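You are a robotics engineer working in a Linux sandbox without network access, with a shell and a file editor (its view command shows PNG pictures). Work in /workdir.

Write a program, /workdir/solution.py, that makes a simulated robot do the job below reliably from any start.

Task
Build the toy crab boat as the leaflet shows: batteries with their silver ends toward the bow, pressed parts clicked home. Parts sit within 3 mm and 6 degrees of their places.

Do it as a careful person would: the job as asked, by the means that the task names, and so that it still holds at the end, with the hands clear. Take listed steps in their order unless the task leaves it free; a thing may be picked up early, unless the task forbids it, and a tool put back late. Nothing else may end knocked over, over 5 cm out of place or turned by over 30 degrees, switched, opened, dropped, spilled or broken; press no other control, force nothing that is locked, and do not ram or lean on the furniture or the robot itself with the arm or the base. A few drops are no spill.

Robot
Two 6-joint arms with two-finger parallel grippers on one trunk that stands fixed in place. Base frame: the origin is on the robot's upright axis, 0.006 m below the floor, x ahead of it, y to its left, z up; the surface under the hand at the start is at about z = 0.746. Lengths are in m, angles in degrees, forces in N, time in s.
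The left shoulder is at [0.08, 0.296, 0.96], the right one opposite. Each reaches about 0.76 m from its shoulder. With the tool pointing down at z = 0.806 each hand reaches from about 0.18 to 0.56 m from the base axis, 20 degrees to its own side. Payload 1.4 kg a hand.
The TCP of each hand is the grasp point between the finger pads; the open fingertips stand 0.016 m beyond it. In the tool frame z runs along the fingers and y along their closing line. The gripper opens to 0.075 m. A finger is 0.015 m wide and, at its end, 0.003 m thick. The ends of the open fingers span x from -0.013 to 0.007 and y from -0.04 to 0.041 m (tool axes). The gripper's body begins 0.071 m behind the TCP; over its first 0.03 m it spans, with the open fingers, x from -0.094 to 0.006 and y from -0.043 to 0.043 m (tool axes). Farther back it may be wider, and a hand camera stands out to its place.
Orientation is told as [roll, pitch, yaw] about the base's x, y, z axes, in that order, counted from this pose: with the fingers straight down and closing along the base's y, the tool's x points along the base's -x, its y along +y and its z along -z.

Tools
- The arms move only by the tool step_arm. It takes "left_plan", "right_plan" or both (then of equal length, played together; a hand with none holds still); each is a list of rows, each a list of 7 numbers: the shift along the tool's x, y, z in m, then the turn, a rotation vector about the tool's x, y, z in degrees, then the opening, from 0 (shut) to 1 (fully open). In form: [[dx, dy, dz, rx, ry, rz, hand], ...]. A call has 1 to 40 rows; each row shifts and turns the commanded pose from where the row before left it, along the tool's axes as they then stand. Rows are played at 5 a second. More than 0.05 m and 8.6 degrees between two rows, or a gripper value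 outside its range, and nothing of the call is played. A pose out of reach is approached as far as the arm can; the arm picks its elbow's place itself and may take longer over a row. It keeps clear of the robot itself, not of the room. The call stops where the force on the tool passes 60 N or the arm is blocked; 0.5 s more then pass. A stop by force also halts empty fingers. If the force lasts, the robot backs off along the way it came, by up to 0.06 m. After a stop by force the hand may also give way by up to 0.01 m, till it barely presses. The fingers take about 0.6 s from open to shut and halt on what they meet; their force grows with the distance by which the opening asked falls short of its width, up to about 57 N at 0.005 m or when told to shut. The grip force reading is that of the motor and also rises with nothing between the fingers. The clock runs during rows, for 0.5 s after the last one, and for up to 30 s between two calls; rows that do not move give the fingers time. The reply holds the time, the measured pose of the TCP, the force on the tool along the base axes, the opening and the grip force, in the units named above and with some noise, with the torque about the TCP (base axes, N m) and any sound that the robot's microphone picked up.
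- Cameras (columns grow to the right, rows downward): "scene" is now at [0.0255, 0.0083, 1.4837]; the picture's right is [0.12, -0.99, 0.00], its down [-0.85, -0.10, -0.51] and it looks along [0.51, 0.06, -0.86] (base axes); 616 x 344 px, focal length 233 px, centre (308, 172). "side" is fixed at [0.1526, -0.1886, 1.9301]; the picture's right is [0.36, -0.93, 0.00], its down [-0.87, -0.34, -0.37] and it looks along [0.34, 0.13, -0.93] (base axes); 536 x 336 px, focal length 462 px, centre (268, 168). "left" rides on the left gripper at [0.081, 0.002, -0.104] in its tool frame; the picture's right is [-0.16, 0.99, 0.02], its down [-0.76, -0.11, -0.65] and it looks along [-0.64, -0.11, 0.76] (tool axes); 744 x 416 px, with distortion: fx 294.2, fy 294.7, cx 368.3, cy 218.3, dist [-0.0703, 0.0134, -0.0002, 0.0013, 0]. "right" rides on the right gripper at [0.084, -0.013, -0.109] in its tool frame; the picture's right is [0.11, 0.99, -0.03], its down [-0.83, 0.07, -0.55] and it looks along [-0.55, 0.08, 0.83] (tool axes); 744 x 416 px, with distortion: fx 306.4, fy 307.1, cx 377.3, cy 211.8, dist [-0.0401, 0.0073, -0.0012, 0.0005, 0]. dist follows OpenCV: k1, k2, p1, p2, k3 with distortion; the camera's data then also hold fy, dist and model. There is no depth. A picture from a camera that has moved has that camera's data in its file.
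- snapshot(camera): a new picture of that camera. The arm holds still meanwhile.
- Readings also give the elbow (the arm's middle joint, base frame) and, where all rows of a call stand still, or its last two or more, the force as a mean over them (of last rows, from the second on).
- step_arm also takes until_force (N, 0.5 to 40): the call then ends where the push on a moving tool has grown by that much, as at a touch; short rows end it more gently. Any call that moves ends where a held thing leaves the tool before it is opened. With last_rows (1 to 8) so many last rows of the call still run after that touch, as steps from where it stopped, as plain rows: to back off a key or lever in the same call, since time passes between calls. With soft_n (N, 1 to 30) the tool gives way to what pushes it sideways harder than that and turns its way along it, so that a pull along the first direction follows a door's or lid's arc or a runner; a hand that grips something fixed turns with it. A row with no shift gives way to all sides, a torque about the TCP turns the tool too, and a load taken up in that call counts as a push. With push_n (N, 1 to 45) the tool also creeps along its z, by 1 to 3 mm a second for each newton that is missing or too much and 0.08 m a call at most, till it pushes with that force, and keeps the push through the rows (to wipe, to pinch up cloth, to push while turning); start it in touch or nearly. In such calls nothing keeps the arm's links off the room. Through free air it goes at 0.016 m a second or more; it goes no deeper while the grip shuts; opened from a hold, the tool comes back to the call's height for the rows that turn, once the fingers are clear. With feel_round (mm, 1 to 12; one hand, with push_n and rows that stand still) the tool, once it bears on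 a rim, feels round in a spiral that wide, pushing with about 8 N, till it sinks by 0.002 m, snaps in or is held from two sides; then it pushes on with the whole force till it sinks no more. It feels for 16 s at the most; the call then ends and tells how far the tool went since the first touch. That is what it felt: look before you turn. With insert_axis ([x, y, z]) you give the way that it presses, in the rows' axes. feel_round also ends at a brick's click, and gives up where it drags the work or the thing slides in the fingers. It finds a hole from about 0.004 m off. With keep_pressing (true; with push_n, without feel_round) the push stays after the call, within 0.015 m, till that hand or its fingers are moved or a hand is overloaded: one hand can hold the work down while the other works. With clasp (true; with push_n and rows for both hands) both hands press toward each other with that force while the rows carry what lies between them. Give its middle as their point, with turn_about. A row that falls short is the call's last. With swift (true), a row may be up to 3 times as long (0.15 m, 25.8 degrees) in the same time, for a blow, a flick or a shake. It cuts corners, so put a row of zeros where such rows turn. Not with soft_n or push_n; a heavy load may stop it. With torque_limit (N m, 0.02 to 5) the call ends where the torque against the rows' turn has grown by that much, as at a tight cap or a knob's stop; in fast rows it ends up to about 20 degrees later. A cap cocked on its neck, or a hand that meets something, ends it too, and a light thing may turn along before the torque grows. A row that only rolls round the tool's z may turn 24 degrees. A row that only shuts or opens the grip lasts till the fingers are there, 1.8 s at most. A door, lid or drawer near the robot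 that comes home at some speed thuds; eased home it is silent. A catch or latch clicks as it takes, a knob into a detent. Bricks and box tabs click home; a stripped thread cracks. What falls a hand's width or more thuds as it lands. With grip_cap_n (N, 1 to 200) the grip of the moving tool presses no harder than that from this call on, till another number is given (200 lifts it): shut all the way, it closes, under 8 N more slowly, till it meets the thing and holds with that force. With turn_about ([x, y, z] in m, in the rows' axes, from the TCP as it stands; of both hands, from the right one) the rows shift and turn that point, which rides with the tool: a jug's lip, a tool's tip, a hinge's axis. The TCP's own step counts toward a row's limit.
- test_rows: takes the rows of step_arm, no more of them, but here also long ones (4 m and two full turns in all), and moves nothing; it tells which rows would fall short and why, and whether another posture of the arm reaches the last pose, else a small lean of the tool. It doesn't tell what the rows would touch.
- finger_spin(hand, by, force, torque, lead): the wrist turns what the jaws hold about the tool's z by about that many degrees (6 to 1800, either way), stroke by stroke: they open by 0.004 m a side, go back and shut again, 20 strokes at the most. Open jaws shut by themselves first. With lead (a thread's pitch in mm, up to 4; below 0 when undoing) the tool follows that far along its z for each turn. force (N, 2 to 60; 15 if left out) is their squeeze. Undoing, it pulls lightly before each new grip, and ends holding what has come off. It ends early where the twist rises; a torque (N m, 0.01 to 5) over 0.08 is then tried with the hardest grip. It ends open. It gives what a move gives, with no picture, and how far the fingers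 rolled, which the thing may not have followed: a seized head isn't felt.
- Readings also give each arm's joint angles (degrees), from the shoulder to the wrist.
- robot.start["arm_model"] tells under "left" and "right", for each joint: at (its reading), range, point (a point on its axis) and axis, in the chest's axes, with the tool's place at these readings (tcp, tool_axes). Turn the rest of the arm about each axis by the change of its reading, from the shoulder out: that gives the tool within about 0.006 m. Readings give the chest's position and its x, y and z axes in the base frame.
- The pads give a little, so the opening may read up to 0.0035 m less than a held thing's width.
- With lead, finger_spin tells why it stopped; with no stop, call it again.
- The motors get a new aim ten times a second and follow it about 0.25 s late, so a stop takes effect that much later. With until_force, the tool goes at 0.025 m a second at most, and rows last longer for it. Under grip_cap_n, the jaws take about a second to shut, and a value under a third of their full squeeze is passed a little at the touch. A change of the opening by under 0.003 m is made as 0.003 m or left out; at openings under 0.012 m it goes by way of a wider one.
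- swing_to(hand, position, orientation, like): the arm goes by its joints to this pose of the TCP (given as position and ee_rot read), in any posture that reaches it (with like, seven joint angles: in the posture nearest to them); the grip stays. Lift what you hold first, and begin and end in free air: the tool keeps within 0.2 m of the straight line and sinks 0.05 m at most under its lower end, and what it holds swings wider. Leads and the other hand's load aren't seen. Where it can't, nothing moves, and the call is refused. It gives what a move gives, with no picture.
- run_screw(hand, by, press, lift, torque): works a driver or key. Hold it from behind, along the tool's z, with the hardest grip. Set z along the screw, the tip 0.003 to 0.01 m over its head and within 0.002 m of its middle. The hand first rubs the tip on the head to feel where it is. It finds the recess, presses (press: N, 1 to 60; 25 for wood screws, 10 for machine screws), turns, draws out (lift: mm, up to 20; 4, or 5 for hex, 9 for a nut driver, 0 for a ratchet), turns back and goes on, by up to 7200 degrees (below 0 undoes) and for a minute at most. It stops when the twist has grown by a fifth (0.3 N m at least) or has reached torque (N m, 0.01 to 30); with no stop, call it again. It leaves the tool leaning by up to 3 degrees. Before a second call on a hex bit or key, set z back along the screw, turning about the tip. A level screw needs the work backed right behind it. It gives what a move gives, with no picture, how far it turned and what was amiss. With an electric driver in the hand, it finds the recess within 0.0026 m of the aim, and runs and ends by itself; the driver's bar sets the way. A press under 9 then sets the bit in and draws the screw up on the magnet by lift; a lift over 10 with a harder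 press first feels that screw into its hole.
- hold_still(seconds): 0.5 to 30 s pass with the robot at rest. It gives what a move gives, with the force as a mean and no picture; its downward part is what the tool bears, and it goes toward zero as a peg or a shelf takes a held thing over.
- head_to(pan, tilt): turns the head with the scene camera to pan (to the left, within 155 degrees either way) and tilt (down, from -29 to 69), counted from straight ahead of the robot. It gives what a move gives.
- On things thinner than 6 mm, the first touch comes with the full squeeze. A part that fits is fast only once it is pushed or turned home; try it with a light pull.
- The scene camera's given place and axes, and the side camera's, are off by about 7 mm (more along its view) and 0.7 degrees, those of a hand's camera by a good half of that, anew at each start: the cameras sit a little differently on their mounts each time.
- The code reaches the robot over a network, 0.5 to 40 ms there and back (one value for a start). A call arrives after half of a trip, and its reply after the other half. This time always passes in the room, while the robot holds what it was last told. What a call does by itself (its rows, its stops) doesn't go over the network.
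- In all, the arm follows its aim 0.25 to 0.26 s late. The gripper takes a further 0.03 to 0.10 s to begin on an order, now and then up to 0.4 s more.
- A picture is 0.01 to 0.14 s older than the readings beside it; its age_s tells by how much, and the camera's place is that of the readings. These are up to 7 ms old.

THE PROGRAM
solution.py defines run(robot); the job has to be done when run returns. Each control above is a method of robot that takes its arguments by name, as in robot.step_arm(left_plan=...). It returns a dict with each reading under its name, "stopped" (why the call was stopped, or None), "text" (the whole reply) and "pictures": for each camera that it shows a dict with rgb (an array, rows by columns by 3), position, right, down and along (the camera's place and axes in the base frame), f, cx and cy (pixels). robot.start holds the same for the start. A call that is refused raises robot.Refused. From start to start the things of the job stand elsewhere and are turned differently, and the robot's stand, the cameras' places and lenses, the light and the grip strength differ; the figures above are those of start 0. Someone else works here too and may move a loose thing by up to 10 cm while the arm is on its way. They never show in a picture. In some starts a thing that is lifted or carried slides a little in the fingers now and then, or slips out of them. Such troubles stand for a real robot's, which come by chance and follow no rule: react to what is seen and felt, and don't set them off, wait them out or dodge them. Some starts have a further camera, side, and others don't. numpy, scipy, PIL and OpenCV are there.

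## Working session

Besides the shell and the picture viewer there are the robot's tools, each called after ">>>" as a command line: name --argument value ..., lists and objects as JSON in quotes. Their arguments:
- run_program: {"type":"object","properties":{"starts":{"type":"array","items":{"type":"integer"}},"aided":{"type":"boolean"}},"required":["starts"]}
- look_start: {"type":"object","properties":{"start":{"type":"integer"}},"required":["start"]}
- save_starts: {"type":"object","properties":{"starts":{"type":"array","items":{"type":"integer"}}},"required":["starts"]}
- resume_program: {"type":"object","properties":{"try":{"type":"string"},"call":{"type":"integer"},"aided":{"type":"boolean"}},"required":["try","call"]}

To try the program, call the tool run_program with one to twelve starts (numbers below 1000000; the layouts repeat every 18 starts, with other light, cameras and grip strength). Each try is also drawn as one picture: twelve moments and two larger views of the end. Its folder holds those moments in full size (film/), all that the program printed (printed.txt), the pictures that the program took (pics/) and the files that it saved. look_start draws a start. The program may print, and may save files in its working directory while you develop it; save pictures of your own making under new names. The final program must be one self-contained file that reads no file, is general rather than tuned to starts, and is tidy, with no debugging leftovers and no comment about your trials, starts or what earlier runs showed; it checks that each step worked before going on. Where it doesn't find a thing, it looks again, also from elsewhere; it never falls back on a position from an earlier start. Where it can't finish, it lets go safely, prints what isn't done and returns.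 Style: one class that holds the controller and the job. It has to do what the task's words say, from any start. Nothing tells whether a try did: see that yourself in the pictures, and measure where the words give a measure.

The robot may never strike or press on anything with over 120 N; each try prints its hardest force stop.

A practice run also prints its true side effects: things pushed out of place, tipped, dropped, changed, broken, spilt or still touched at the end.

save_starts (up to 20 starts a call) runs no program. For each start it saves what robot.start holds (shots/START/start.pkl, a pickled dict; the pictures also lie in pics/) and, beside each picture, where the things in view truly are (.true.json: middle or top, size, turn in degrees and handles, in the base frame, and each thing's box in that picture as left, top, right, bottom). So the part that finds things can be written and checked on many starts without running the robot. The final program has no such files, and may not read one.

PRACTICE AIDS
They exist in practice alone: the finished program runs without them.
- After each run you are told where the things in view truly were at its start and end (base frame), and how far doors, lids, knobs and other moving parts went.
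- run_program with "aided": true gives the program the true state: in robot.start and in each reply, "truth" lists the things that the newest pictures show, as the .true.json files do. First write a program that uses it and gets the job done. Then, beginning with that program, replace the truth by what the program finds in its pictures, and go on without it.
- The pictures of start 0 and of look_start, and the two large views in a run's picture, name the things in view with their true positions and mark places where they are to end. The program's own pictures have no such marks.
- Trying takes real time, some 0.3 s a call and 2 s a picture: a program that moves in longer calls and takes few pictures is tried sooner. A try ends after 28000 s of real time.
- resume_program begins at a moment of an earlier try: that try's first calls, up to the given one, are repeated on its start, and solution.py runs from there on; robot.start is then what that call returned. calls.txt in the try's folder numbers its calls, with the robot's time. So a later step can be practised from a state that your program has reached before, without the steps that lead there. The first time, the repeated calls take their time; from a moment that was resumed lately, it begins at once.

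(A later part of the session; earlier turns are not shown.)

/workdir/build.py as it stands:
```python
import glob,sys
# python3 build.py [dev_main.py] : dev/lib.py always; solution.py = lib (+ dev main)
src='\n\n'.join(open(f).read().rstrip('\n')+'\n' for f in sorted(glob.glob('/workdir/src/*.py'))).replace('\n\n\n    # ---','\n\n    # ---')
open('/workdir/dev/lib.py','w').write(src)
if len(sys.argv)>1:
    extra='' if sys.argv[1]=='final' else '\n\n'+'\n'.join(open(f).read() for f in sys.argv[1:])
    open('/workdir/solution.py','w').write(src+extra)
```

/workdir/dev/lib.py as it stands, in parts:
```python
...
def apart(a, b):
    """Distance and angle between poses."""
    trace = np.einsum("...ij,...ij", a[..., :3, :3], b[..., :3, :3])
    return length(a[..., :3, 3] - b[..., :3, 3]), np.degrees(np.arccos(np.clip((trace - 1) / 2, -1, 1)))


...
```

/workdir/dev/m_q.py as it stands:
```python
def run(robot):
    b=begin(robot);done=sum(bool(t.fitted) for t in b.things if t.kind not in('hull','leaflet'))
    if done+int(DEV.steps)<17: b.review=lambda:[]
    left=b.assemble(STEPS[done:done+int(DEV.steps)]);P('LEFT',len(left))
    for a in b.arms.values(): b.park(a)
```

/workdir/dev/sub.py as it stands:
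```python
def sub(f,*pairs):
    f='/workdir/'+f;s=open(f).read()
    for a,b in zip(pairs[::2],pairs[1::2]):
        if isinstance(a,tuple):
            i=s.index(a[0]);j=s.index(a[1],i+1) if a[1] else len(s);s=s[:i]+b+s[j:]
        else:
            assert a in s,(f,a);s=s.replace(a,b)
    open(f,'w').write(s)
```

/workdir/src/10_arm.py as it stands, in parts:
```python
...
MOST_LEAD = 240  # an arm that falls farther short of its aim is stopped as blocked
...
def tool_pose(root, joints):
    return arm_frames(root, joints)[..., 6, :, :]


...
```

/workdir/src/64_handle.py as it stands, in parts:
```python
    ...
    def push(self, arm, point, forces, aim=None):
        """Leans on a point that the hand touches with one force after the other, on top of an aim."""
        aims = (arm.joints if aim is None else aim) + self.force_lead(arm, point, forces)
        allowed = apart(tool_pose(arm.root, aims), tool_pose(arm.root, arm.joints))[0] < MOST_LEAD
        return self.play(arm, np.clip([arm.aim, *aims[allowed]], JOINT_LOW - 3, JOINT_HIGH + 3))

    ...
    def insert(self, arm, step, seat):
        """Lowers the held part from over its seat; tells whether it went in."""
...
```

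```bash
cd /workdir && cat src/60_control.py && cat dev/t32.py | head -30
```

```text
# ---------------------------------------------------------------- the controller and the job

PARKED = (40, -10, 90, 70, 0, 0)
FULL_OPENING = 75
PROBES = ((0, 0), (0, 0.8, -0.8), (0, -0.8, 0.8), (0, 1.5, -1.5), (0, -1.1, 1.1), (0, 2, -2))
SIDE_LIGHTS = ("red light", "green light")
TWISTS = (1.5, 3, 4.5, -1.5, -3, -4.5, -6, 1.5, 3, 4.5, 6, 0)
SWINGS = [side * way for way in range(12, 90, 14) for side in (1, -1)]
SURVEY = [(45, 20, 100, 80, -35, 55), (10, 40, 60, 75, -40, 85), (40, -5, 105, 70, -30, 105), (10, 10, 110, 50, -35, 105),
          (-45, 20, 85, 80, 35, 100), (-30, 15, 115, -10, 30, 105), (-25, 25, 90, 0, -5, 55), (-45, 30, 65, 80, 0, 10),
          (-15, 25, 95, 80, 40, -55), (-50, 10, 115, 60, 45, -85), (-30, -5, 130, 30, 45, -95), (15, -15, 130, 35, 30, -110),
          (15, 35, 80, 50, 40, -105), (15, 45, 55, 70, 30, -110), (-25, 40, 40, 80, -10, -80), (10, 35, 60, 80, 0, 0)]


class BoatBuilder:
    """Surveys the table, then fetches and fits the parts in the leaflet's order."""

    def __init__(self, robot):
        self.robot, self.rng = robot, np.random.default_rng(0)
        self.arms = {hand: Record(hand=hand, faults=FAULT_MEAN, asked=FULL_OPENING, held=None, grasp=None)
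                     for hand in SIDE}
        self.trunk, self.things = Record(mesh=TRUNK_MESH, pose=np.eye(4)), []
        self.top, self.scale, self.clicks = None, 1.0, 0
        self.read(robot.start)
        for arm in self.arms.values():
            arm.aim, arm.extra_lead = arm.joints, np.zeros((2, 6))
            arm.lens = new_view(robot.start["pictures"][arm.hand])

    # ------------------------------------------------------------ talking to the robot

    def listen(self, reply):
        self.clicks += len(re.findall(r"heard:.*(?:click|snap)", reply["text"]))

    def read(self, reply):
        """Takes in a reply; the tool's pose sharpens the rounded joint angles."""
        self.reply = reply
        self.listen(reply)
        for hand, arm in self.arms.items():
            given, side = np.array(reply[hand + "_joint angles"]), SIDE[hand]
            joints = (given[[0, 1, 3, 4, 5, 6]] - (0, 0, 0, 0, 90, 0)) * (-side, 1, 1, 1, side, side)
            rot = Rotation.from_euler("xyz", reply[hand + "_ee_rot"], degrees=True).as_matrix() @ TOOL[:3, :3]
            frames = arm_frames(arm_root(hand), joints)
            off = np.r_[1000 * np.array(reply[hand + "_position"]) - frames[6, :3, 3],
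                        six_of(pose(rot) @ inverse(frames[6]))[3:]]
            weight = np.repeat([1, 57], 3)
            rows = jacobian(frames, frames[6, :3, 3]) * weight[:, None]
            arm.joints = joints + np.linalg.solve(rows.T @ rows + np.eye(6), rows.T @ (off * weight))
            arm.opening, arm.squeeze = 1000 * reply[hand + "_opening"], reply[hand + "_grasp_force"]
            arm.force = np.array(reply[hand + "_contact_force"])

    def call(self, control, **arguments):
        """Tells whether the robot took the call."""
        try:
            self.read(getattr(self.robot, control)(**arguments))
        except self.robot.Refused:
            return False
        return True

    def swing(self, arm, joints):
        """Goes by the joints through free air; afterwards the arm's aim, which drifts over many rows, is known again."""
        tool = tool_pose(arm_root(arm.hand), joints)
        angles = Rotation.from_matrix(tool[:3, :3] @ TOOL[:3, :3]).as_euler("xyz", degrees=True)
        taken = self.call("swing_to", hand=arm.hand, position=(tool[:3, 3] / 1000).tolist(), orientation=angles.tolist())
        arm.aim = np.array(joints, float) if taken else arm.aim

    def play(self, arm, aims, **options):
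        """Gives the motors one aim after the other; tells whether all were played. A stop loses the aims of both arms."""
        aims = in_steps(np.vstack([arm.aim, aims]), 45, 8)
        for first in range(0, len(aims), 40):
            chunk = np.vstack([arm.aim, aims[first:first + 40]])
            tools = tool_pose(arm_root(arm.hand), chunk)
            steps = six_of(inverse(tools[:-1]) @ tools[1:])
            rows = np.c_[steps[:, :3] / 1000, np.degrees(steps[:, 3:]), np.full(len(steps), arm.asked / FULL_OPENING)]
            if not self.call("step_arm", **{arm.hand + "_plan": rows.tolist()}, **options):
                return False
            arm.aim = chunk[-1]
            if self.reply["stopped"] or "out of reach" in self.reply["text"]:
                for one in (arm, self.other(arm)):
                    one.aim = np.clip(one.joints, JOINT_LOW, JOINT_HIGH)
                    self.swing(one, one.aim)
                return False
        return True

    # ------------------------------------------------------------ moving

    def other(self, arm):
        return next(one for one in self.arms.values() if one is not arm)

    def posture(self, arm):
        """Where the arm's links truly stand."""
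        return true_joints(arm.joints, lean_of(arm.joints, arm.aim), arm.faults)

    def tool(self, arm):
        return tool_pose(arm.root, self.posture(arm))

    def aims_for(self, arm, postures, ways):
        """The aims that bring the links to postures, with the joints sliding the given ways."""
        joints = 2 * postures - true_joints(postures, 0.9 * ways, arm.faults)
        return joints + friction_lead(joints, ways)

    def glide(self, arm, postures, pace=40, **options):
        """Goes through postures at so many millimetres a row, leading each joint by its friction."""
        way = in_steps(np.vstack([self.posture(arm), postures]), pace / 8, min(pace / 5, 7) / 8)
        gone = np.arange(4, len(way) - 5, 8).tolist() + [max(len(way) - back, 0) for back in (4, 1, 1, 1)]
        way = np.vstack([self.posture(arm), way[gone]])
        ways, sliding = [], np.clip((arm.aim - arm.joints) / abs(friction_lead(arm.joints, 1)), -1, 1)
        for change in np.diff(way, axis=0):
            sliding = np.clip(sliding + change / 0.15, -1, 1)
            ways.append(sliding)
        return self.play(arm, self.aims_for(arm, way[1:], np.array(ways)), **options)

    def slide(self, arm, tool, pace=12, **options):
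        """Goes straight to a tool pose."""
        start = self.tool(arm)
        tools = start @ nudge(np.linspace(0, 1, 7)[1:, None] * six_of(inverse(start) @ tool))
        postures = np.clip(solve_arm(arm.root, tools), JOINT_LOW - 2 + arm.faults[0], JOINT_HIGH + 2 + arm.faults[0])
        return self.glide(arm, postures, pace, **options)

    def obstacles(self, arm, *without):
        """What an arm has to keep clear of."""
        return obstacles_of(self.others(arm.held, *without) + [self.trunk] + self.bodies_of(self.other(arm)))

    def bodies_of(self, arm, own=False):
        return arm_bodies(arm_frames(arm.root, self.posture(arm)), arm.opening, arm.mount, own)

    def scene(self):
        return [thing for thing in self.things if thing.pose is not None]

    def travel(self, arm, goal):
        """Goes round the obstacles to a posture; tells whether it got there."""
        way = find_way(arm, self.obstacles(arm), self.posture(arm), goal, max(arm.opening, arm.asked), self.rng)
        if way is None or not self.glide(arm, np.repeat(way[1:], 8, 0)[:-7], 30 if arm.held else 40):
            return False
        self.swing(arm, arm.aim)
        return True

    def resting_aim(self, arm):
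        """The aim nearest to the present one at which friction safely holds every joint."""
        share = np.array([0.6, 0.6, np.clip(1 - 2.6 * elbow_jitter(arm.joints), 0, 0.6), 0.35, 0.45, 0.6])
        return arm.joints + np.clip(arm.aim - arm.joints, *(friction_lead(arm.joints, way) for way in (-share, share)))

    def settle(self, arm, target, offset, allowed, tries=10):
        """Steps single joints till the tool's pose times offset is at target.

        allowed weighs the miss (shift and turn along the room's axes) so that a length of one is near enough.
        Joints stick and then jump, so the set of them is moved that is likeliest to end close."""
        jitter = elbow_jitter(arm.joints)
        least, noise = np.array([.15, .45, 1.5 * jitter, .35, .1, .12]), np.array([.08, .2, jitter, .17, .07, .09])
        for attempt in range(tries + 1):
            frames = arm_frames(arm.root, self.posture(arm))
            now = frames[6] @ offset
            miss = allowed @ np.r_[target[:3, 3] - now[:3, 3], six_of(target @ inverse(now))[3:]]
            if length(miss) < 1 + 0.06 * attempt or attempt == tries:
                return length(miss)
            effect = allowed @ jacobian(frames, now[:3, 3])
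            moving = np.array(list(itertools.product((0, 1), repeat=6))[1:])
            steps = np.linalg.pinv(np.concatenate([effect * moving[:, None], np.tile(np.eye(6) / 4, (63, 1, 1))], 1))
            steps = moving * (steps[..., :len(miss)] @ miss)
            steps = np.sign(steps) * np.maximum(abs(steps), least)
            cost = length(steps @ effect.T - miss) ** 2 + moving @ (length(effect.T) * noise) ** 2 / 3 + length(steps) ** 2 / 8
            change, before = steps[cost.argmin()], arm.joints
            way, side = np.sign(change), ((change > 0).astype(int), np.arange(6))
            lead, rest = friction_lead(before, way), friction_lead(before, 0)
            kept = self.resting_aim(arm) - before
            aim = before + np.where(way, change + lead + way * arm.extra_lead[side], kept)
            if not self.play(arm, [before + np.where(way, (lead + rest) / 2, kept), aim, aim]):
                return np.inf
            short = np.clip(way * (before + change - arm.joints), -0.4, 0.4)
            arm.extra_lead[side] = np.clip(arm.extra_lead[side] + short * np.minimum(0.4, 0.07 / noise), -0.4, 0.8)
from ck import *
for run in sys.argv[1:]:
  for d in sorted(glob.glob(f'/workdir/runs/{run}*')):
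    PL=plays(d[14:]);stops=[int(l.split()[0]) for l in open(d+'/log.txt') if 'blocked' in l];top=None
    for n,(who,h,v) in PL.items():
        far,tn=apart(tool_pose(np.eye(4),v[12:18]),tool_pose(np.eye(4),v[18:24]))
        if who=='push' and (n+1 in stops or far>185): print(d[14:],n,'STOP' if n+1 in stops else 'ok','q',v[12:18],'lead',v[18:24]-v[12:18],'%.0f %.0f'%(far,tn),v[24:27])
```

```bash
cd /workdir && grep -n "MOST_LEAD" src/*.py && python3 - <<'E'
import sys;sys.path.insert(0,'dev')
from sub import sub
sub('src/64_handle.py','''        allowed = apart(tool_pose(arm.root, aims), tool_pose(arm.root, arm.joints))[0] < MOST_LEAD
''','''        allowed = np.less(np.transpose(apart(tool_pose(arm.root, aims), tool_pose(arm.root, arm.joints))), MOST_LEAD).all(1)
''')
E
sed -n 1,30p src/10_arm.py
```

```text
src/10_arm.py:11:MOST_LEAD = 240  # an arm that falls farther short of its aim is stopped as blocked
src/64_handle.py:118:        allowed = apart(tool_pose(arm.root, aims), tool_pose(arm.root, arm.joints))[0] < MOST_LEAD
# ---------------------------------------------------------------- the arms

SIDE = {"left": 1, "right": -1}
JOINT_AXES = np.array([Z, Y, Y, Y, X, Z])
JOINT_ZEROS = (0, 0, -90, -90, 0, 0)
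LINKS = ((0, 0, 0), (20, 0, 0), (0, 0, 264), (245, 0, 60), (0, 0, -74), (0, 0, 0))
TOOL = pose(np.diag([-1.0, 1.0, -1.0]), (-44, 0, -166.3))
JOINT_LOW = np.array([-110, -60, 26, -86, -84, -116])
JOINT_HIGH = np.array([110, 115, 168, 86, 84, 116])
STIFFNESS = np.radians([80, 80, 80, 10, 10, 10])  # N m for a degree
MOST_LEAD = 240  # an arm that falls farther short of its aim is stopped as blocked
FRICTION = np.array([[.37, .47, .34, .64, .62, .58], [0, .098, .13, .5, .8, 0], [0, -.02, -.03, 0, -.3, 0]])


def arm_root(hand):
    return shift(60, 300 * SIDE[hand], 960)


def mirrored(hand, joints):
    """A posture of the left arm, for either arm."""
    s = SIDE[hand]
    return np.asarray(joints, float) * [s, 1, 1, 1, s, s]


def arm_frames(root, joints):
    """Poses of the six joints and, last, of the tool."""
    joints = np.asarray(joints, float)
    frame, frames = root, []
    for j in range(6):
        step = turn(JOINT_AXES[j], joints[..., j] + JOINT_ZEROS[j])
```

```bash
cd /workdir && python3 - <<'E'
import sys;sys.path.insert(0,'dev')
from sub import sub
sub('src/10_arm.py','MOST_LEAD = 240  # an arm that falls farther short of its aim is stopped as blocked','MOST_LEAD = (240, 39)  # an arm that falls more millimetres or degrees short of its aim is stopped as blocked')
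E
python3 build.py dev/m_base.py dev/m_q.py && python3 - <<'E'
import sys;sys.path.insert(0,'/workdir/dev')
from lib import *
q=np.array([10,20,90,40,0,0.]);aims=q+np.outer([1,10,30],np.ones(6))
print(np.less(np.transpose(apart(tool_pose(np.eye(4), aims), tool_pose(np.eye(4), q))), MOST_LEAD).all(1))
aims=q+np.outer([1],np.ones(6))
print(np.less(np.transpose(apart(tool_pose(np.eye(4), aims), tool_pose(np.eye(4), q))), MOST_LEAD).all(1))
E
```

```text
[ True  True False]
[ True]
```

>>> run_program --starts '[44,42,43]' --aided true

```text
start 44: the program ran to its end; ended at 2019 s after 1051 calls; force stops 0; side effects: none; picture: runs/050_start44/film.png
truly, at the start (base frame, m): ballast bar middle [0.397, 0.022, 0.753], turned -112.0 degrees; toy creel middle [0.383, -0.669, 0.758], turned -129.0 degrees; toy creel middle [0.373, 0.364, 0.758], turned 163.0 degrees; fish hatch middle [0.321, 0.293, 0.755], turned -119.0 degrees; winch drum middle [0.653, 0.045, 0.756], turned 157.0 degrees; wheelhouse middle [0.323, -0.539, 0.765], turned 79.0 degrees; smoke stack middle [0.66, -0.447, 0.762], turned -31.0 degrees; boat mast middle [0.465, 0.283, 0.807], turned 122.0 degrees; life ring middle [0.406, -0.483, 0.75], turned -37.0 degrees; boat rudder middle [0.4, 0.208, 0.765], turned 174.0 degrees; battery middle [0.61, 0.226, 0.759], turned 179.0 degrees; battery middle [0.394, 0.264, 0.752], turned -163.0 degrees; boat motor middle [0.34, 0.213, 0.754], turned -71.0 degrees; boat deck middle [0.383, -0.223, 0.757], turned -84.0 degrees; cabin roof middle [0.475, 0.114, 0.756], turned -14.0 degrees; red side light middle [0.504, -0.438, 0.751], turned -44.0 degrees
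truly, at the end (base frame, m): ballast bar middle [0.53, -0.232, 0.777], turned 93.0 degrees; toy creel middle [0.52, -0.053, 0.826], turned 93.0 degrees; toy creel middle [0.522, -0.09, 0.826], turned 93.0 degrees; fish hatch middle [0.524, -0.129, 0.824], turned 93.0 degrees; winch drum middle [0.526, -0.166, 0.828], turned 92.0 degrees; wheelhouse middle [0.529, -0.221, 0.833], turned -86.0 degrees; smoke stack middle [0.527, -0.206, 0.874], turned 2.0 degrees; boat mast middle [0.531, -0.265, 0.876], turned 95.0 degrees; life ring middle [0.532, -0.293, 0.819], turned 163.0 degrees; boat rudder middle [0.517, 0.01, 0.786], turned -89.0 degrees; battery middle [0.526, -0.173, 0.78], turned -86.0 degrees; battery middle [0.523, -0.117, 0.78], turned -86.0 degrees; boat motor middle [0.52, -0.06, 0.778], turned -87.0 degrees; boat deck middle [0.527, -0.178, 0.821], turned -87.0 degrees; cabin roof middle [0.529, -0.221, 0.858], turned -86.0 degrees; red side light middle [0.547, -0.238, 0.866], turned 112.0 degrees

start 42: the program crashed; ended at 2866 s after 1545 calls; force stops 0; side effects: none; picture: runs/050_start42/film.png
truly, at the start (base frame, m): ballast bar middle [0.409, 0.324, 0.739], turned 131.0 degrees; toy creel middle [0.311, 0.378, 0.744], turned -127.0 degrees; toy creel middle [0.428, -0.479, 0.744], turned -136.0 degrees; fish hatch middle [0.316, 0.163, 0.741], turned -107.0 degrees; winch drum middle [0.689, 0.356, 0.742], turned 66.0 degrees; wheelhouse middle [0.659, -0.067, 0.752], turned 19.0 degrees; smoke stack middle [0.281, 0.533, 0.748], turned -55.0 degrees; boat mast middle [0.641, 0.54, 0.796], turned -51.0 degrees; life ring middle [0.479, -0.248, 0.736], turned 30.0 degrees; boat rudder middle [0.42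, 0.513, 0.752], turned 90.0 degrees; battery middle [0.648, 0.181, 0.738], turned 60.0 degrees; battery middle [0.489, 0.424, 0.738], turned 15.0 degrees; boat motor middle [0.597, -0.449, 0.74], turned -132.0 degrees; boat deck middle [0.365, -0.032, 0.743], turned 89.0 degrees; cabin roof middle [0.617, -0.301, 0.743], turned 105.0 degrees; red side light middle [0.533, -0.191, 0.738], turned -38.0 degrees
truly, at the end (base frame, m): toy creel middle [0.535, 0.133, 0.815], turned -88.0 degrees; toy creel middle [0.537, 0.095, 0.815], turned -88.0 degrees; fish hatch middle [0.538, 0.055, 0.813], turned -89.0 degrees; winch drum middle [0.539, 0.016, 0.818], turned 92.0 degrees; wheelhouse middle [0.542, -0.041, 0.823], turned -88.0 degrees; smoke stack middle [0.541, -0.025, 0.865], turned -73.0 degrees; boat mast middle [0.471, -0.096, 0.782], turned -63.0 degrees; life ring middle [0.545, -0.116, 0.808], turned -137.0 degrees; boat rudder middle [0.533, 0.199, 0.774], turned -89.0 degrees; battery middle [0.54, 0.009, 0.767], turned -88.0 degrees; battery middle [0.538, 0.066, 0.767], turned -88.0 degrees; boat motor middle [0.536, 0.126, 0.765], turned -88.0 degrees; boat deck middle [0.54, 0.003, 0.811], turned -88.0 degrees; cabin roof middle [0.542, -0.041, 0.849], turned -88.0 degrees; red side light middle [0.56, -0.059, 0.856], turned 16.0 degrees; green side light middle [0.525, -0.061, 0.857], turned 121.0 degrees
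Traceback (most recent call last):
  File "solution.py", line 2903, in run
    left=b.assemble(STEPS[done:done+int(DEV.steps)]);P('LEFT',len(left))
  File "solution.py", line 2774, in assemble
    return self.review()
           ~~~~~~~~~~~^^
  File "solution.py", line 2753, in review
    undone += [] if self.fit_part(part, step) else [step]
                    ~~~~~~~~~~~~~^^^^^^^^^^^^
  File "solution.py", line 2828, in g
    c=before and before(s,*a,**k);DEV.depth+=1;r=f(s,*a,**k);DEV.depth-=1
                                                 ~^^^^^^^^^^
  File "solution.py", line 2850, in g
    try: r=f(s,p,st)
           ~^^^^^^^^
  File "solution.py", line 2729, in fit_part
    if stuck == 3 or any(arm.held for arm in self.arms.values()) or not (part.sure or self.locate(part)):
                                                                                      ~~~~~~~~~~~^^^^^^
  File "solution.py", line 2828, in g
    c=before and before(s,*a,**k);DEV.depth+=1;r=f(s,*a,**k);DEV.depth-=1
                                                 ~^^^^^^^^^^
  File "solution.py", line 2054, in locate
    views += self.inspect(part, found.pose) if found else []
             ~~~~~~~~~~~~^^^^^^^^^^^^^^^^^^
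  File "solution.py", line 2828, in g
    c=before and before(s,*a,**k);DEV.depth+=1;r=f(s,*a,**k);DEV.depth-=1
                                                 ~^^^^^^^^^^
  File "solution.py", line 2030, in inspect
    found = best_mimic(views, part, fitted(views, part, place, self.others(part), 4), self.others(part), 4)
                                    ~~~~~~^^^^^^^^^^^^^^^^^^^^^^^^^^^^^^^^^^^^^^^^^^
  File "solution.py", line 1219, in fitted
    near = copies(nearest_views(views, carry(place, thing.mesh.middle) + 3 * Z, scene, 10 if big else 6))
                  ~~~~~~~~~~~~~^^^^^^^^^^^^^^^^^^^^^^^^^^^^^^^^^^^^^^^^^^^^^^^^^^^^^^^^^^^^^^^^^^^^^^^^^
  File "solution.py", line 1131, in nearest_views
    return [view for view, good in zip(views, view_ranks(views, point[None], bodies, count)[:, 0]) if good]
                                              ~~~~~~~~~~~~~~~~~~~~~~~~~~~~~~~~~~~~~~~~~~~~~^^^^^^
IndexError: too many indices for array: array is 1-dimensional, but 2 were indexed

start 43: the program ran to its end; ended at 2087 s after 1096 calls; force stops 0; side effects: none; picture: runs/050_start43/film.png
truly, at the start (base frame, m): ballast bar middle [0.39, 0.388, 0.752], turned 42.0 degrees; toy creel middle [0.267, 0.287, 0.757], turned -113.0 degrees; toy creel middle [0.458, 0.156, 0.757], turned -146.0 degrees; fish hatch middle [0.343, 0.111, 0.754], turned 61.0 degrees; winch drum middle [0.655, 0.349, 0.755], turned 68.0 degrees; wheelhouse middle [0.624, -0.593, 0.766], turned -179.0 degrees; smoke stack middle [0.536, -0.432, 0.762], turned -119.0 degrees; boat mast middle [0.645, 0.417, 0.815], turned 39.0 degrees; life ring middle [0.427, -0.435, 0.749], turned -16.0 degrees; boat rudder middle [0.372, 0.208, 0.766], turned 10.0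 degrees; battery middle [0.524, 0.086, 0.751], turned -23.0 degrees; battery middle [0.641, 0.116, 0.751], turned 174.0 degrees; boat motor middle [0.403, 0.261, 0.753], turned -137.0 degrees; boat deck middle [0.384, -0.154, 0.756], turned -82.0 degrees; cabin roof middle [0.49, -0.552, 0.756], turned -123.0 degrees; red side light middle [0.707, -0.381, 0.75], turned -162.0 degrees
truly, at the end (base frame, m): ballast bar middle [0.569, -0.197, 0.78], turned -80.0 degrees; toy creel middle [0.537, 0.008, 0.837], turned 99.0 degrees; toy creel middle [0.543, -0.034, 0.837], turned 99.0 degrees; fish hatch middle [0.55, -0.079, 0.835], turned 99.0 degrees; winch drum middle [0.556, -0.122, 0.839], turned 98.0 degrees; wheelhouse middle [0.567, -0.185, 0.845], turned -80.0 degrees; smoke stack middle [0.564, -0.168, 0.892], turned -99.0 degrees; boat mast middle [0.574, -0.236, 0.894], turned -81.0 degrees; life ring middle [0.579, -0.267, 0.828], turned 18.0 degrees; boat rudder middle [0.525, 0.08, 0.79], turned -82.0 degrees; battery middle [0.558, -0.13, 0.783], turned -80.0 degrees; battery middle [0.548, -0.066, 0.783], turned -81.0 degrees; boat motor middle [0.538, -0.001, 0.781], turned -81.0 degrees; boat deck middle [0.559, -0.136, 0.831], turned -81.0 degrees; cabin roof middle [0.567, -0.185, 0.874], turned -80.0 degrees; red side light middle [0.589, -0.203, 0.883], turned 86.0 degrees
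```

```bash
cd /workdir && dev/sm 050 | cut -c1-200
```

```text
## 050_start42
 70:explored True 0.958 []
70 ballast: <70L c16 w51> in m[0.2 0.6 0.4 0 0.1 -0.7] 
102 motor: <102R c13 w23> <133L c14 w23> in !snap PT[18] ok 
176 battery: <176L c14 w13> in !snap PT[12] ok 
215 battery: <215L c19 w46> <242L c14 w13> in !snap PT[7] ok 
279 rudder: <279L c10 w3> in m[0.8 0.4 -0.6 0.2 -1.2 -1.8] 
321 gather: <321R c21 w12> <346R c21 w48> 362:slid True 2 [8.4 1.9] 
368 deck: <368R c15 w45> in !snap PT[18] 417:boat [0 0 0.] ok 
417 creel: <417R c8 w37> <435L c11 w37> r3 in ok 
477 creel: <477L c11 w37> r20 x r23 x r8 in ok 
584 drum: <584L c17 w17> nopick locT <602L c16 w17> nopick s14 locT <619L c16 w17> nopick s14 locT <635L c15 w17> nopick s14 locT <652L c17 w17> nopick locT <676L c17 w17> nopick s14 locT <697L c16 w1
1000 hatch: <1000L c12 w11> r2 in m[0.2 0.3 0.5 0.2 -0.2 -1] 
1040 ring: <1040R c15 w34> in m[0.7 -0.1 0 -0 0.1 0] 
1100 mast: <1100L c14 w6> in m[0.2 -0.9 -0.5 -0.4 -0.2 -9.5] 1132:swivel m[-1.5 -0.1 0.2 0.4 -0.3 -1.1] 
1154 wheelhouse: <1154R c12 w3> in m[0 -0.4 -0.3 -0.4 0.2 0.2] 
1191 roof: <1191R c11 w11> <1211R c12 w11> in !snap PT[12] ok 
1262 red light: <1262R c15 w12> <1289L c26 w12> cT[0.1 0 7.7] in !snap PT[18] ok 
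1327 green light: <1327L c32 w12> 1344:LOST nopick s14 locT <1353L c30 w12> cT[-0.2 -0.1 7.1] in !snap PT[18] ok 
1404 stack: <1404L c11 w21> in m[-0 -0.4 0.8 -0.8 0.2 0.3] 
 m[-1.1 -0.3 0.1 -0.3 -0.6 -2.4]
1448 rudder: 
 m[-5 1.1 6.1 13.2 2.9 -1.7]
1456 mast: <1456R c12 w6> 1478:slid True 2 [4.5 3.4] PF[3] in m[0.6 4.2 6.9 14.9 0.3 2] unsure s14 locT <1514L c16 w15> 1519:noappr nopick s14 s50 s14 s140 1545:boat [0 0 0.] end 1545 2866 2898
## 050_start43
 70:explored True 1.072 []
70 ballast: <70L c9 w25> <89R c12 w57> r6 in m[0 -0.1 0.3 -0 0.3 0.4] 
141 motor: <141L c19 w32> in PF[18] m[0.2 -0.3 1.2 -0.3 0 -0.3] 211:tamp !snap PT[25] ok 
226 battery: <226L c17 w15> <245R c15 w15> in !snap PT[3] ok 
286 battery: <286L c22 w15> <312R c15 w15> in !snap PT[3] ok 
353 rudder: <353L c10 w4> PF[3] in m[0.6 -0.4 -0.3 0.1 -0.9 -0.2] 
391 gather: <391R c9 w19> s14 locT 
416 deck: <416R c11 w53> !(right hand): the held thing left the  428:LOST nopick locT <437R c12 w53> in !snap PT[26] 480:boat [-3.7 0.4 0] ok 
480 creel: <480L c14 w41> 499:boat [4.2 0.8 -0.1] r7 in ok 
525 creel: <525L c14 w41> in ok 
559 drum: <559L c21 w19> PF[3] in m[0.1 -0.4 -0.1 -0.4 -0 -1] 
597 hatch: <597R c11 w12> in m[0.2 0.2 0.6 0.2 0 -0.1] 
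646 ring: <646R c14 w38> in m[0.8 -0.5 -0.2 0 -0.3 0.1] 
693 mast: <693L c15 w8> <720R c12 w7> in m[0.2 -0.2 0.5 -0 0.2 -0.1] 
758 wheelhouse: <758R c14 w54> 773:slid True 2 [4.7 1.9] <783R c11 w4> PF[3] in m[-0.7 0.3 -0.3 -0.1 0.7 0] 
826 roof: <826R c11 w12> in PF[18] m[0.2 0.2 1.7 -0.3 -0.2 -0.2] 872:tamp !snap PT[40] ok 
890 red light: <890R c29 w14> cT[0 0.1 8.3] in PF[18] cT[-0.3 0 4.9] PF[42] m[-0.1 0 5.3 0.7 2.2 0.4] 946:tamp !snap PT[25] ok 
960 green light: <960R c6 w18> s14 locT <985R c25 w14> cT[0.2 0.1 9.1] in PF[18] cT[0.5 -0.5 4.9] !snap PT[24] ok 
1046 stack: <1046R c9 w23> in m[0 0.3 0.9 -0.3 -0 0.3] 
 m[0.3 -0.1 0.2 0 -1.5 -0.4]
1086 rudder: 
 m[-0.2 -0.1 0.3 0.2 0.2 0.4]
1094 mast: 
 1094:LEFT 0 end 1094 2076 2491
## 050_start44
 70:explored True 0.924 []
70 ballast: <70R c12 w22> in m[-0.2 -0.2 0.2 -0.5 0.1 0.7] 
100 motor: <100R c19 w22> in PF[18] m[-0.6 -0.1 0.8 -0.2 0 -0.4] 143:tamp !snap PT[25] ok 
156 battery: <156L c16 w13> 179:slid True 2 [6.2 1.6] <185R c14 w13> r7 in !snap PT[3] 244:boat [4.1 0.5 0.1] ok 
244 battery: <244L c6 w13> !left hand out of reach, approached as  s14 locT <283R c13 w13> in !snap PT[3] ok 
324 rudder: <324L c7 w3> <343L c11 w3> in m[1 0.5 -0.3 0.6 -1.4 -0.5] 
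381 gather: <381R c10 w20> 
401 deck: <401R c9 w43> in !snap PT[12] 465:boat [0 0 0.] ok 
465 creel: <465L c8 w35> <484R c11 w35> in ok 
516 creel: <516R c12 w35> r2 in ok 
552 drum: <552L c17 w48> <572R c11 w16> in m[-0.2 -0.4 0.1 0.4 0.1 -0.3] 
614 hatch: <614L c9 w11> <641R c11 w11> in m[0.7 0.2 0.7 0.3 0.2 -0.3] 
670 ring: <670R c13 w32> in m[0.5 -0.5 0.1 0 -0.1 0.4] 
703 mast: <703L c9 w6> <727R c10 w6> in m[0.2 -0.3 0.5 0.1 0.2 0.4] 
765 wheelhouse: <765R c9 w46> PF[3] in m[0.3 -0.1 0.4 0.2 -0.1 -0] 
807 roof: <807R c13 w11> in !snap PT[12] ok 
854 red light: <854R c33 w12> cT[0 0.1 7.4] in !snap PT[12] ok 
908 green light: <908R c15 w12> <925R c28 w12> cT[-0.3 0.2 7.4] in !snap PT[7] ok 
972 stack: <972R c9 w20> in m[-0.2 0.4 0.8 0.1 -0.1 0.1] 
 m[-0 -0 0.4 0.2 -1.8 -2]
1022 rudder: 
 m[0.2 -0.4 0.7 0 0.2 4.1]
1030 mast: 1030:swivel m[-0.5 -0.3 0.4 -0 0.2 1] 
 1049:LEFT 0 end 1049 2009 2324
```

```bash
cd /workdir && grep -v refit runs/050_start42/log.txt | awk '$1>=580 && $1<=1000' | cut -c1-170 | head -90
```

```text
 584  998 1076  misfit [0. 0. 0. 0. 0. 0.] 
 584  998 1076 ===== creel True
 584  998 1076 ===== drum
 584  998 1079  pick drum [669.7 362.5   8.7] up[ 0. -0.  1.] hd67 left c17 w17 op33 tilt 40>40 to[524.8  19.2  85.9]
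 596 1028 1095  picked False op 40.5 0.1
 602 1042 1103  locate True [670.2 363.    8.8] up[ 0. -0.  1.] hd69
 602 1042 1108  pick drum [670.2 363.    8.8] up[ 0. -0.  1.] hd69 left c16 w17 op33 tilt 35>35 to[524.8  19.2  85.9]
 613 1064 1120  picked False op 40.8 0.0
 619 1076 1128    search 14 2 0.58
 619 1076 1128  locate True [670.8 361.2   8.9] up[-0.  0.  1.] hd-107
 619 1076 1130  pick drum [670.8 361.2   8.9] up[-0.  0.  1.] hd-107 left c16 w17 op33 tilt 35>35 to[524.8  19.2  85.9]
 629 1098 1141  picked False op 40.8 0.0
 635 1110 1149    search 14 2 0.60
 635 1110 1149  locate True [671.1 358.7   8.7] up[-0. -0.  1.] hd79
 635 1110 1151  pick drum [671.1 358.7   8.7] up[-0. -0.  1.] hd79 left c15 w17 op33 tilt 35>35 to[524.8  19.2  85.9]
 646 1136 1164  picked False op 40.8 0.0
 652 1150 1173    search 14 2 0.55
 652 1150 1173  locate True [671.2 357.    8.6] up[ 0. -0.  1.] hd84
 652 1150 1175  pick drum [671.2 357.    8.6] up[ 0. -0.  1.] hd84 left c17 w17 op33 tilt 35>35 to[524.8  19.2  85.9]
 662 1168 1185    settle 5 2.1
 670 1180 1192  picked False op 40.8 0.0
 676 1193 1200  locate True [671.9 355.8   8.8] up[-0. -0.  1.] hd87
 676 1193 1202  pick drum [671.9 355.8   8.8] up[-0. -0.  1.] hd87 left c17 w17 op33 tilt 35>35 to[524.8  19.2  85.9]
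 691 1222 1218  picked False op 40.8 0.1
 697 1235 1226    search 14 2 0.52
 697 1235 1226  locate True [673.7 356.1   9.7] up[ 0. -0.  1.] hd88
 697 1235 1228  pick drum [673.7 356.1   9.7] up[ 0. -0.  1.] hd88 left c16 w17 op33 tilt 35>35 to[524.8  19.2  85.9]
 708 1256 1240  picked False op 40.8 0.0
 714 1269 1248    search 14 2 0.53
 714 1269 1248  locate True [672.4 354.4   8.8] up[ 0. -0.  1.] hd92
 714 1269 1250  pick drum [672.4 354.4   8.8] up[ 0. -0.  1.] hd92 left c17 w17 op33 tilt 35>35 to[524.8  19.2  85.9]
 724 1290 1261  picked False op 40.8 0.0
 730 1302 1269  locate True [672.8 354.    9. ] up[-0. -0.  1.] hd92
 730 1302 1271  pick drum [672.8 354.    9. ] up[-0. -0.  1.] hd92 left c18 w17 op33 tilt 35>35 to[524.8  19.2  85.9]
 745 1328 1285  picked False op 40.8 0.0
 751 1340 1292  locate True [672.5 354.6   8.9] up[-0. -0.  1.] hd93
 751 1340 1298  pick drum [672.5 354.6   8.9] up[-0. -0.  1.] hd93 left c18 w17 op33 tilt 35>35 to[524.8  19.2  85.9]
 761 1363 1310  picked False op 40.8 0.1
 767 1378 1320  locate True [673.4 352.8   8.5] up[-0. -0.  1.] hd95
 767 1378 1326  pick drum [673.4 352.8   8.5] up[-0. -0.  1.] hd95 left c19 w17 op33 tilt 35>35 to[524.8  19.2  85.9]
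 778 1403 1343  picked False op 40.8 0.0
 785 1419 1354  locate True [673.6 352.5   8.9] up[-0.1 -0.   1. ] hd96
 785 1419 1360  pick drum [673.6 352.5   8.9] up[-0.1 -0.   1. ] hd96 left c19 w17 op33 tilt 35>35 to[524.8  19.2  85.9]
 806 1458 1387  picked False op 41.0 0.1
 812 1470 1397    search 14 2 0.57
 812 1470 1397  locate True [674.8 351.2   8.8] up[-0. -0.  1.] hd99
 812 1470 1403  pick drum [674.8 351.2   8.8] up[-0. -0.  1.] hd99 left c20 w17 op33 tilt 35>35 to[524.8  19.2  85.9]
 822 1494 1418  picked False op 40.8 0.1
 828 1506 1429    search 14 2 0.55
 828 1506 1429  locate True [674.4 350.7   8.8] up[-0. -0.  1.] hd100
 828 1506 1435  pick drum [674.4 350.7   8.8] up[-0. -0.  1.] hd100 left c20 w17 op33 tilt 35>35 to[524.8  19.2  85.9]
 838 1530 1451  picked False op 40.8 0.1
 844 1545 1460  locate True [674.5 350.8   8.7] up[ 0. -0.  1.] hd103
 844 1545 1467  pick drum [674.5 350.8   8.7] up[ 0. -0.  1.] hd103 left c20 w17 op33 tilt 35>35 to[524.8  19.2  85.9]
 854 1570 1481  picked False op 40.8 0.1
 860 1583 1489  locate True [675.1 350.    8.9] up[-0. -0.  1.] hd104
 860 1583 1495  pick drum [675.1 350.    8.9] up[-0. -0.  1.] hd104 left c20 w17 op33 tilt 35>35 to[524.8  19.2  85.9]
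 871 1609 1509  picked False op 40.8 0.1
 877 1619 1516  locate True [675.3 349.9   9.3] up[ 0. -0.  1.] hd105
 877 1619 1522  pick drum [675.3 349.9   9.3] up[ 0. -0.  1.] hd105 left c21 w17 op33 tilt 35>35 to[524.8  19.2  85.9]
 887 1643 1535  picked False op 40.8 0.0
 893 1656 1543    search 14 2 0.62
 893 1656 1543  locate True [675.8 349.7   9.1] up[0. 0. 1.] hd-73
 893 1656 1552  pick drum [675.8 349.7   9.1] up[0. 0. 1.] hd-73 left c23 w17 op33 tilt 35>35 to[524.8  19.2  85.9]
 912 1693 1571  picked False op 40.8 0.0
 918 1705 1578  locate True [676.1 348.7   9.1] up[-0.  0.  1.] hd-70
 918 1705 1585  pick drum [676.1 348.7   9.1] up[-0.  0.  1.] hd-70 left c25 w17 op33 tilt 36>35 to[524.8  19.2  85.9]
 936 1737 1603  picked True op 18.9 37.4
 958 1772 1639   rub 4 [-0.6 -1.1 -1.1] [-2.6  5.6 -7. ]
 961 1777 1646   pressed False [3] op 18.6
 961 1777 1646  inserted True [-5.3  1.1  4.7 -1.5  2.4  0.4] entry 13.4
 967 1783 1653  misfit [-7.8 -0.6  4.2 -0.5  0.2  0.1] 
 967 1783 1657  pick drum [525.2  23.2  93. ] up[-0.4 -0.   0.9] hd-87 left c15 w17 op33 tilt 21>25 to[526.   17.9  86. ]
 978 1809 1673  picked True op 16.2 49.2
 994 1831 1697  inserted True [ 0.  -1.1  0.4 -0.7  0.9 -0.5] entry 13.4
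1000 1838 1706  misfit [-0.3 -0.6  0.1  0.2  0.1 -0. ] 
1000 1838 1706 ===== drum True
1000 1838 1706 ===== hatch
1000 1838 1707  pick hatch [298.6 164.8   0.1] up[-0.  0.  1.] hd73 left c12 w11 op27 tilt 25>25 to[524.5  58.1  72.2]
```

```bash
cd /workdir && cat src/62_look.py
```

```text
    # ------------------------------------------------------------ looking

    def snapshot(self, arm):
        """A picture from an arm's camera, with the state of both arms."""
        reply = self.robot.snapshot(camera=arm.hand)
        self.listen(reply)
        view = new_view(reply["pictures"][arm.hand])
        view.hand, view.arms = arm.hand, dict(zip(self.arms, copies(self.arms.values())))
        return view

    def look(self, arm):
        """A picture from an arm's camera, with the pose that the calibrated arm gives it."""
        view = self.snapshot(arm)
        frames = arm_frames(arm.root, self.posture(arm))
        view.pose = frames[6] @ arm.mount
        outward = np.r_[unit((frames[3] - frames[1])[:3, 3]) @ view.pose[:3, :3], 0, 0, 0] * reach_doubt(arm.joints)
        view.slack = np.diag(np.repeat([0.7, 0.002], 3) ** 2) + np.outer(outward, outward)
        view.robot = [body for one in self.arms.values() for body in self.bodies_of(one, one is arm)]
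        view.white, view.odds = arm.white, arm.odds
        return view

    def park(self, arm):
        """Takes an arm out of the way; the other one goes first if it has to."""
        for one in (arm, self.other(arm), arm):
            parked = mirrored(one.hand, PARKED)
            if not one.held and (abs(self.posture(one) - parked).max() < 6 or self.travel(one, parked)) and one is arm:
                return

    def others(self, *without):
        return [thing for thing in self.scene() if not among(thing, without)]

    def look_at(self, points, part, count, distance, views=()):
        """Adds so many pictures of the points to the views, from different sides; the part hides nothing."""
        views = list(views)
        arm = min((arm for arm in self.arms.values() if not arm.held), key=lambda arm: length(points.mean(0) - arm.root[:3, 3]))
        arm.asked = 0
        self.park(self.other(arm))
        for _ in range(count):
            plan = plan_view(arm, points, self.others(part), self.obstacles(arm), [view.pose[:3, 3] for view in views],
                             distance, self.rng)
            if plan.posture is not None and self.travel(arm, plan.posture):
                views.append(self.look(arm))
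        return views

    def close_views(self, part, views=()):
        """Makes up two close pictures of a part."""
        points = carry(part.pose, surface_points(part.mesh, 24)[0])
        return self.look_at(points, part, 2 - len(views), 120 + part.mesh.radius, views) if len(views) < 2 else views

    def spots_round(self, part, middle, reach, spacing):
        """Places within reach of a point on which a part could lie."""
        spots = grid(middle - reach, middle + reach, spacing).reshape(-1, 3)
        spots = spots[inside(self.top, spots) > 0]
        spots[:, 2], owners = ground_under(spots, self.others(part))
        return spots[np.array([thing.kind != "leaflet" for thing in self.others(part)] + [True])[owners]]

    def search(self, part, views, middle, reach):
        """Seeks a part within reach of a point, however it may lie."""
        scene, spots = self.others(part), self.spots_round(part, middle, reach, 12 if part.kind in BIG else 4)
        for view in views:
            index_colours(view, self.top, scene)
        found = []
        for rests, count, lean in ((part.rests[:2], 8, 0), (part.rests, 20, 10)):
            if not found or found[0].score < 0.52:
                found += filter(None, [find_thing(views, part, spots, scene, rests, self.rng, count, lean)])
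        return max(found, key=lambda one: one.score, default=None)

    def inspect(self, part, place):
        """Takes two close looks at a place where a part may lie, and fits the part to them."""
        part.pose = place
        views = self.close_views(part)
        if (abs(carry(inverse(self.named("hull").pose), place[:3, 3])[:2]) < (230, 70)).all():
            self.see_boat(views, part)
        found = best_mimic(views, part, fitted(views, part, place, self.others(part), 4), self.others(part), 4)
        if found.score < 0.55:
            rival = self.search(part, views, carry(place, part.mesh.middle), 14)
            found = rival if rival and rival.score > found.score + 0.08 else found
        mistakable = part.kind == "ballast" or carry(found.pose, part.mesh.corners)[:, 2].min() > 3
        part.pose, part.sure = found.pose, found.score > (0.45 if mistakable else 0.36)
        return views

    def locate(self, part):
        """Looks where a part should be, then round that place, and at last all over the table."""
        place, views = part.pose, []
        middle = self.named("hull").pose[:3, 3] + 100 * X if place is None else carry(place, part.mesh.middle)
        if place is not None:
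            views = self.inspect(part, place)
        cells = grid((300, -600), (750, 650), 200).reshape(-1, 3)
        for cell, reach in [(middle, 50), (middle, 140)] + [(cell, 120) for cell in cells[length(cells - middle).argsort()]]:
            spots = self.spots_round(part, cell, reach, reach / 6) + 6 * Z
            if part.sure or len(spots) < 20:
                continue
            part.pose, views = place, views[-4:]
            for _ in range(1 if reach < 100 else 3):
                unseen = ~view_ranks(views[-2:], spots, self.others(part), 2).any(0) if views else []
                views = self.look_at(spots[unseen] if np.sum(unseen) > 8 else spots, part, 1, 130 + reach / 2, views)
            found = self.search(part, views, cell, reach)
            views += self.inspect(part, found.pose) if found else []
        part.pose = part.pose if part.sure else place
        return part.sure

    def see_boat(self, views, part):
        """Fits the boat, which slides on its slipway, to pictures that were taken for a part."""
        boat = [thing for thing in self.others(part) if thing.fitted]
        hull = boat[0]
        for _ in range(3):
            cameras, places, fits = [view.pose for view in views], np.array([thing.pose for thing in boat]), []
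            for ahead in (0, -7, 7):
                place_all(views + boat, [*cameras, *pose(at=ahead * hull.pose[:3, 0]) @ places])
                movers = camera_movers(views) + [(boat, upright_spread(hull.pose, 4, 0.2, 0.2, 1))]
                fit = fit_edges(views, self.scene() + [TABLE], boat, movers, (20, 12, 6), lights=LIGHTS)
                fits.append((fit.scores @ fit.counts / (fit.counts.sum() + 60), [one.pose for one in views + boat]))
            score, best = max(fits, key=lambda fit: fit[0])
            place_all(views + boat, best if score > 0.25 else [*cameras, *places])
            if apart(hull.pose, places[0])[0] < 4:
                break

    def refit(self, part, views, spread, base=None, held=False):
        """Fits a part to new pictures, and with it the boat, by the base that the part goes on.

        A held part rides with the first view."""
        bodies, movers = [part], camera_movers(views) + [([part], spread)]
        if held:
            movers[0][0].append(part)
        if base:
            bodies.append(base)
            boat = [thing for thing in self.others(part) if thing.fitted]
            movers.append((boat, upright_spread(boat[0].pose, 1, 0.3, 0.3, 0.5)))
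        focus = None if part.kind in BIG else carry(part.pose, part.mesh.middle * (1, 1, 0))
        raised = carry(part.pose, part.mesh.corners)[:, 2].min() > 3
        reaches = (18, 10, 5, 3)[bool(base) or all(np.trace(view.slack) < 4 for view in views):]
        return fit_edges(views, self.scene() + [TABLE], bodies, movers, reaches, focus=focus, lights=LIGHTS[:4 if raised else 1])

    def best_fit(self, part, views, guesses, base, held=False, more=(), enough=0):
        """Fits a part from each guess, which is a doubt, a pose and its spread, and from more while none is good enough.

        The part, the views and the boat stay as the best fit leaves them."""
        movers, fits = views + self.scene(), []
        before = [one.pose for one in movers]
        for doubt, place, spread in [*guesses, *more]:
            if len(fits) < len(guesses) or max(fit.score for fit in fits) < enough:
                place_all(movers + [part], before + [place])
                score = self.refit(part, views, spread, base, held).scores[0]
                fits.append(Record(score=score - doubt, doubt=doubt, places=[one.pose for one in movers]))
        best = max(fits, key=lambda fit: fit.score)
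        place_all(movers, best.places)
        return best
```

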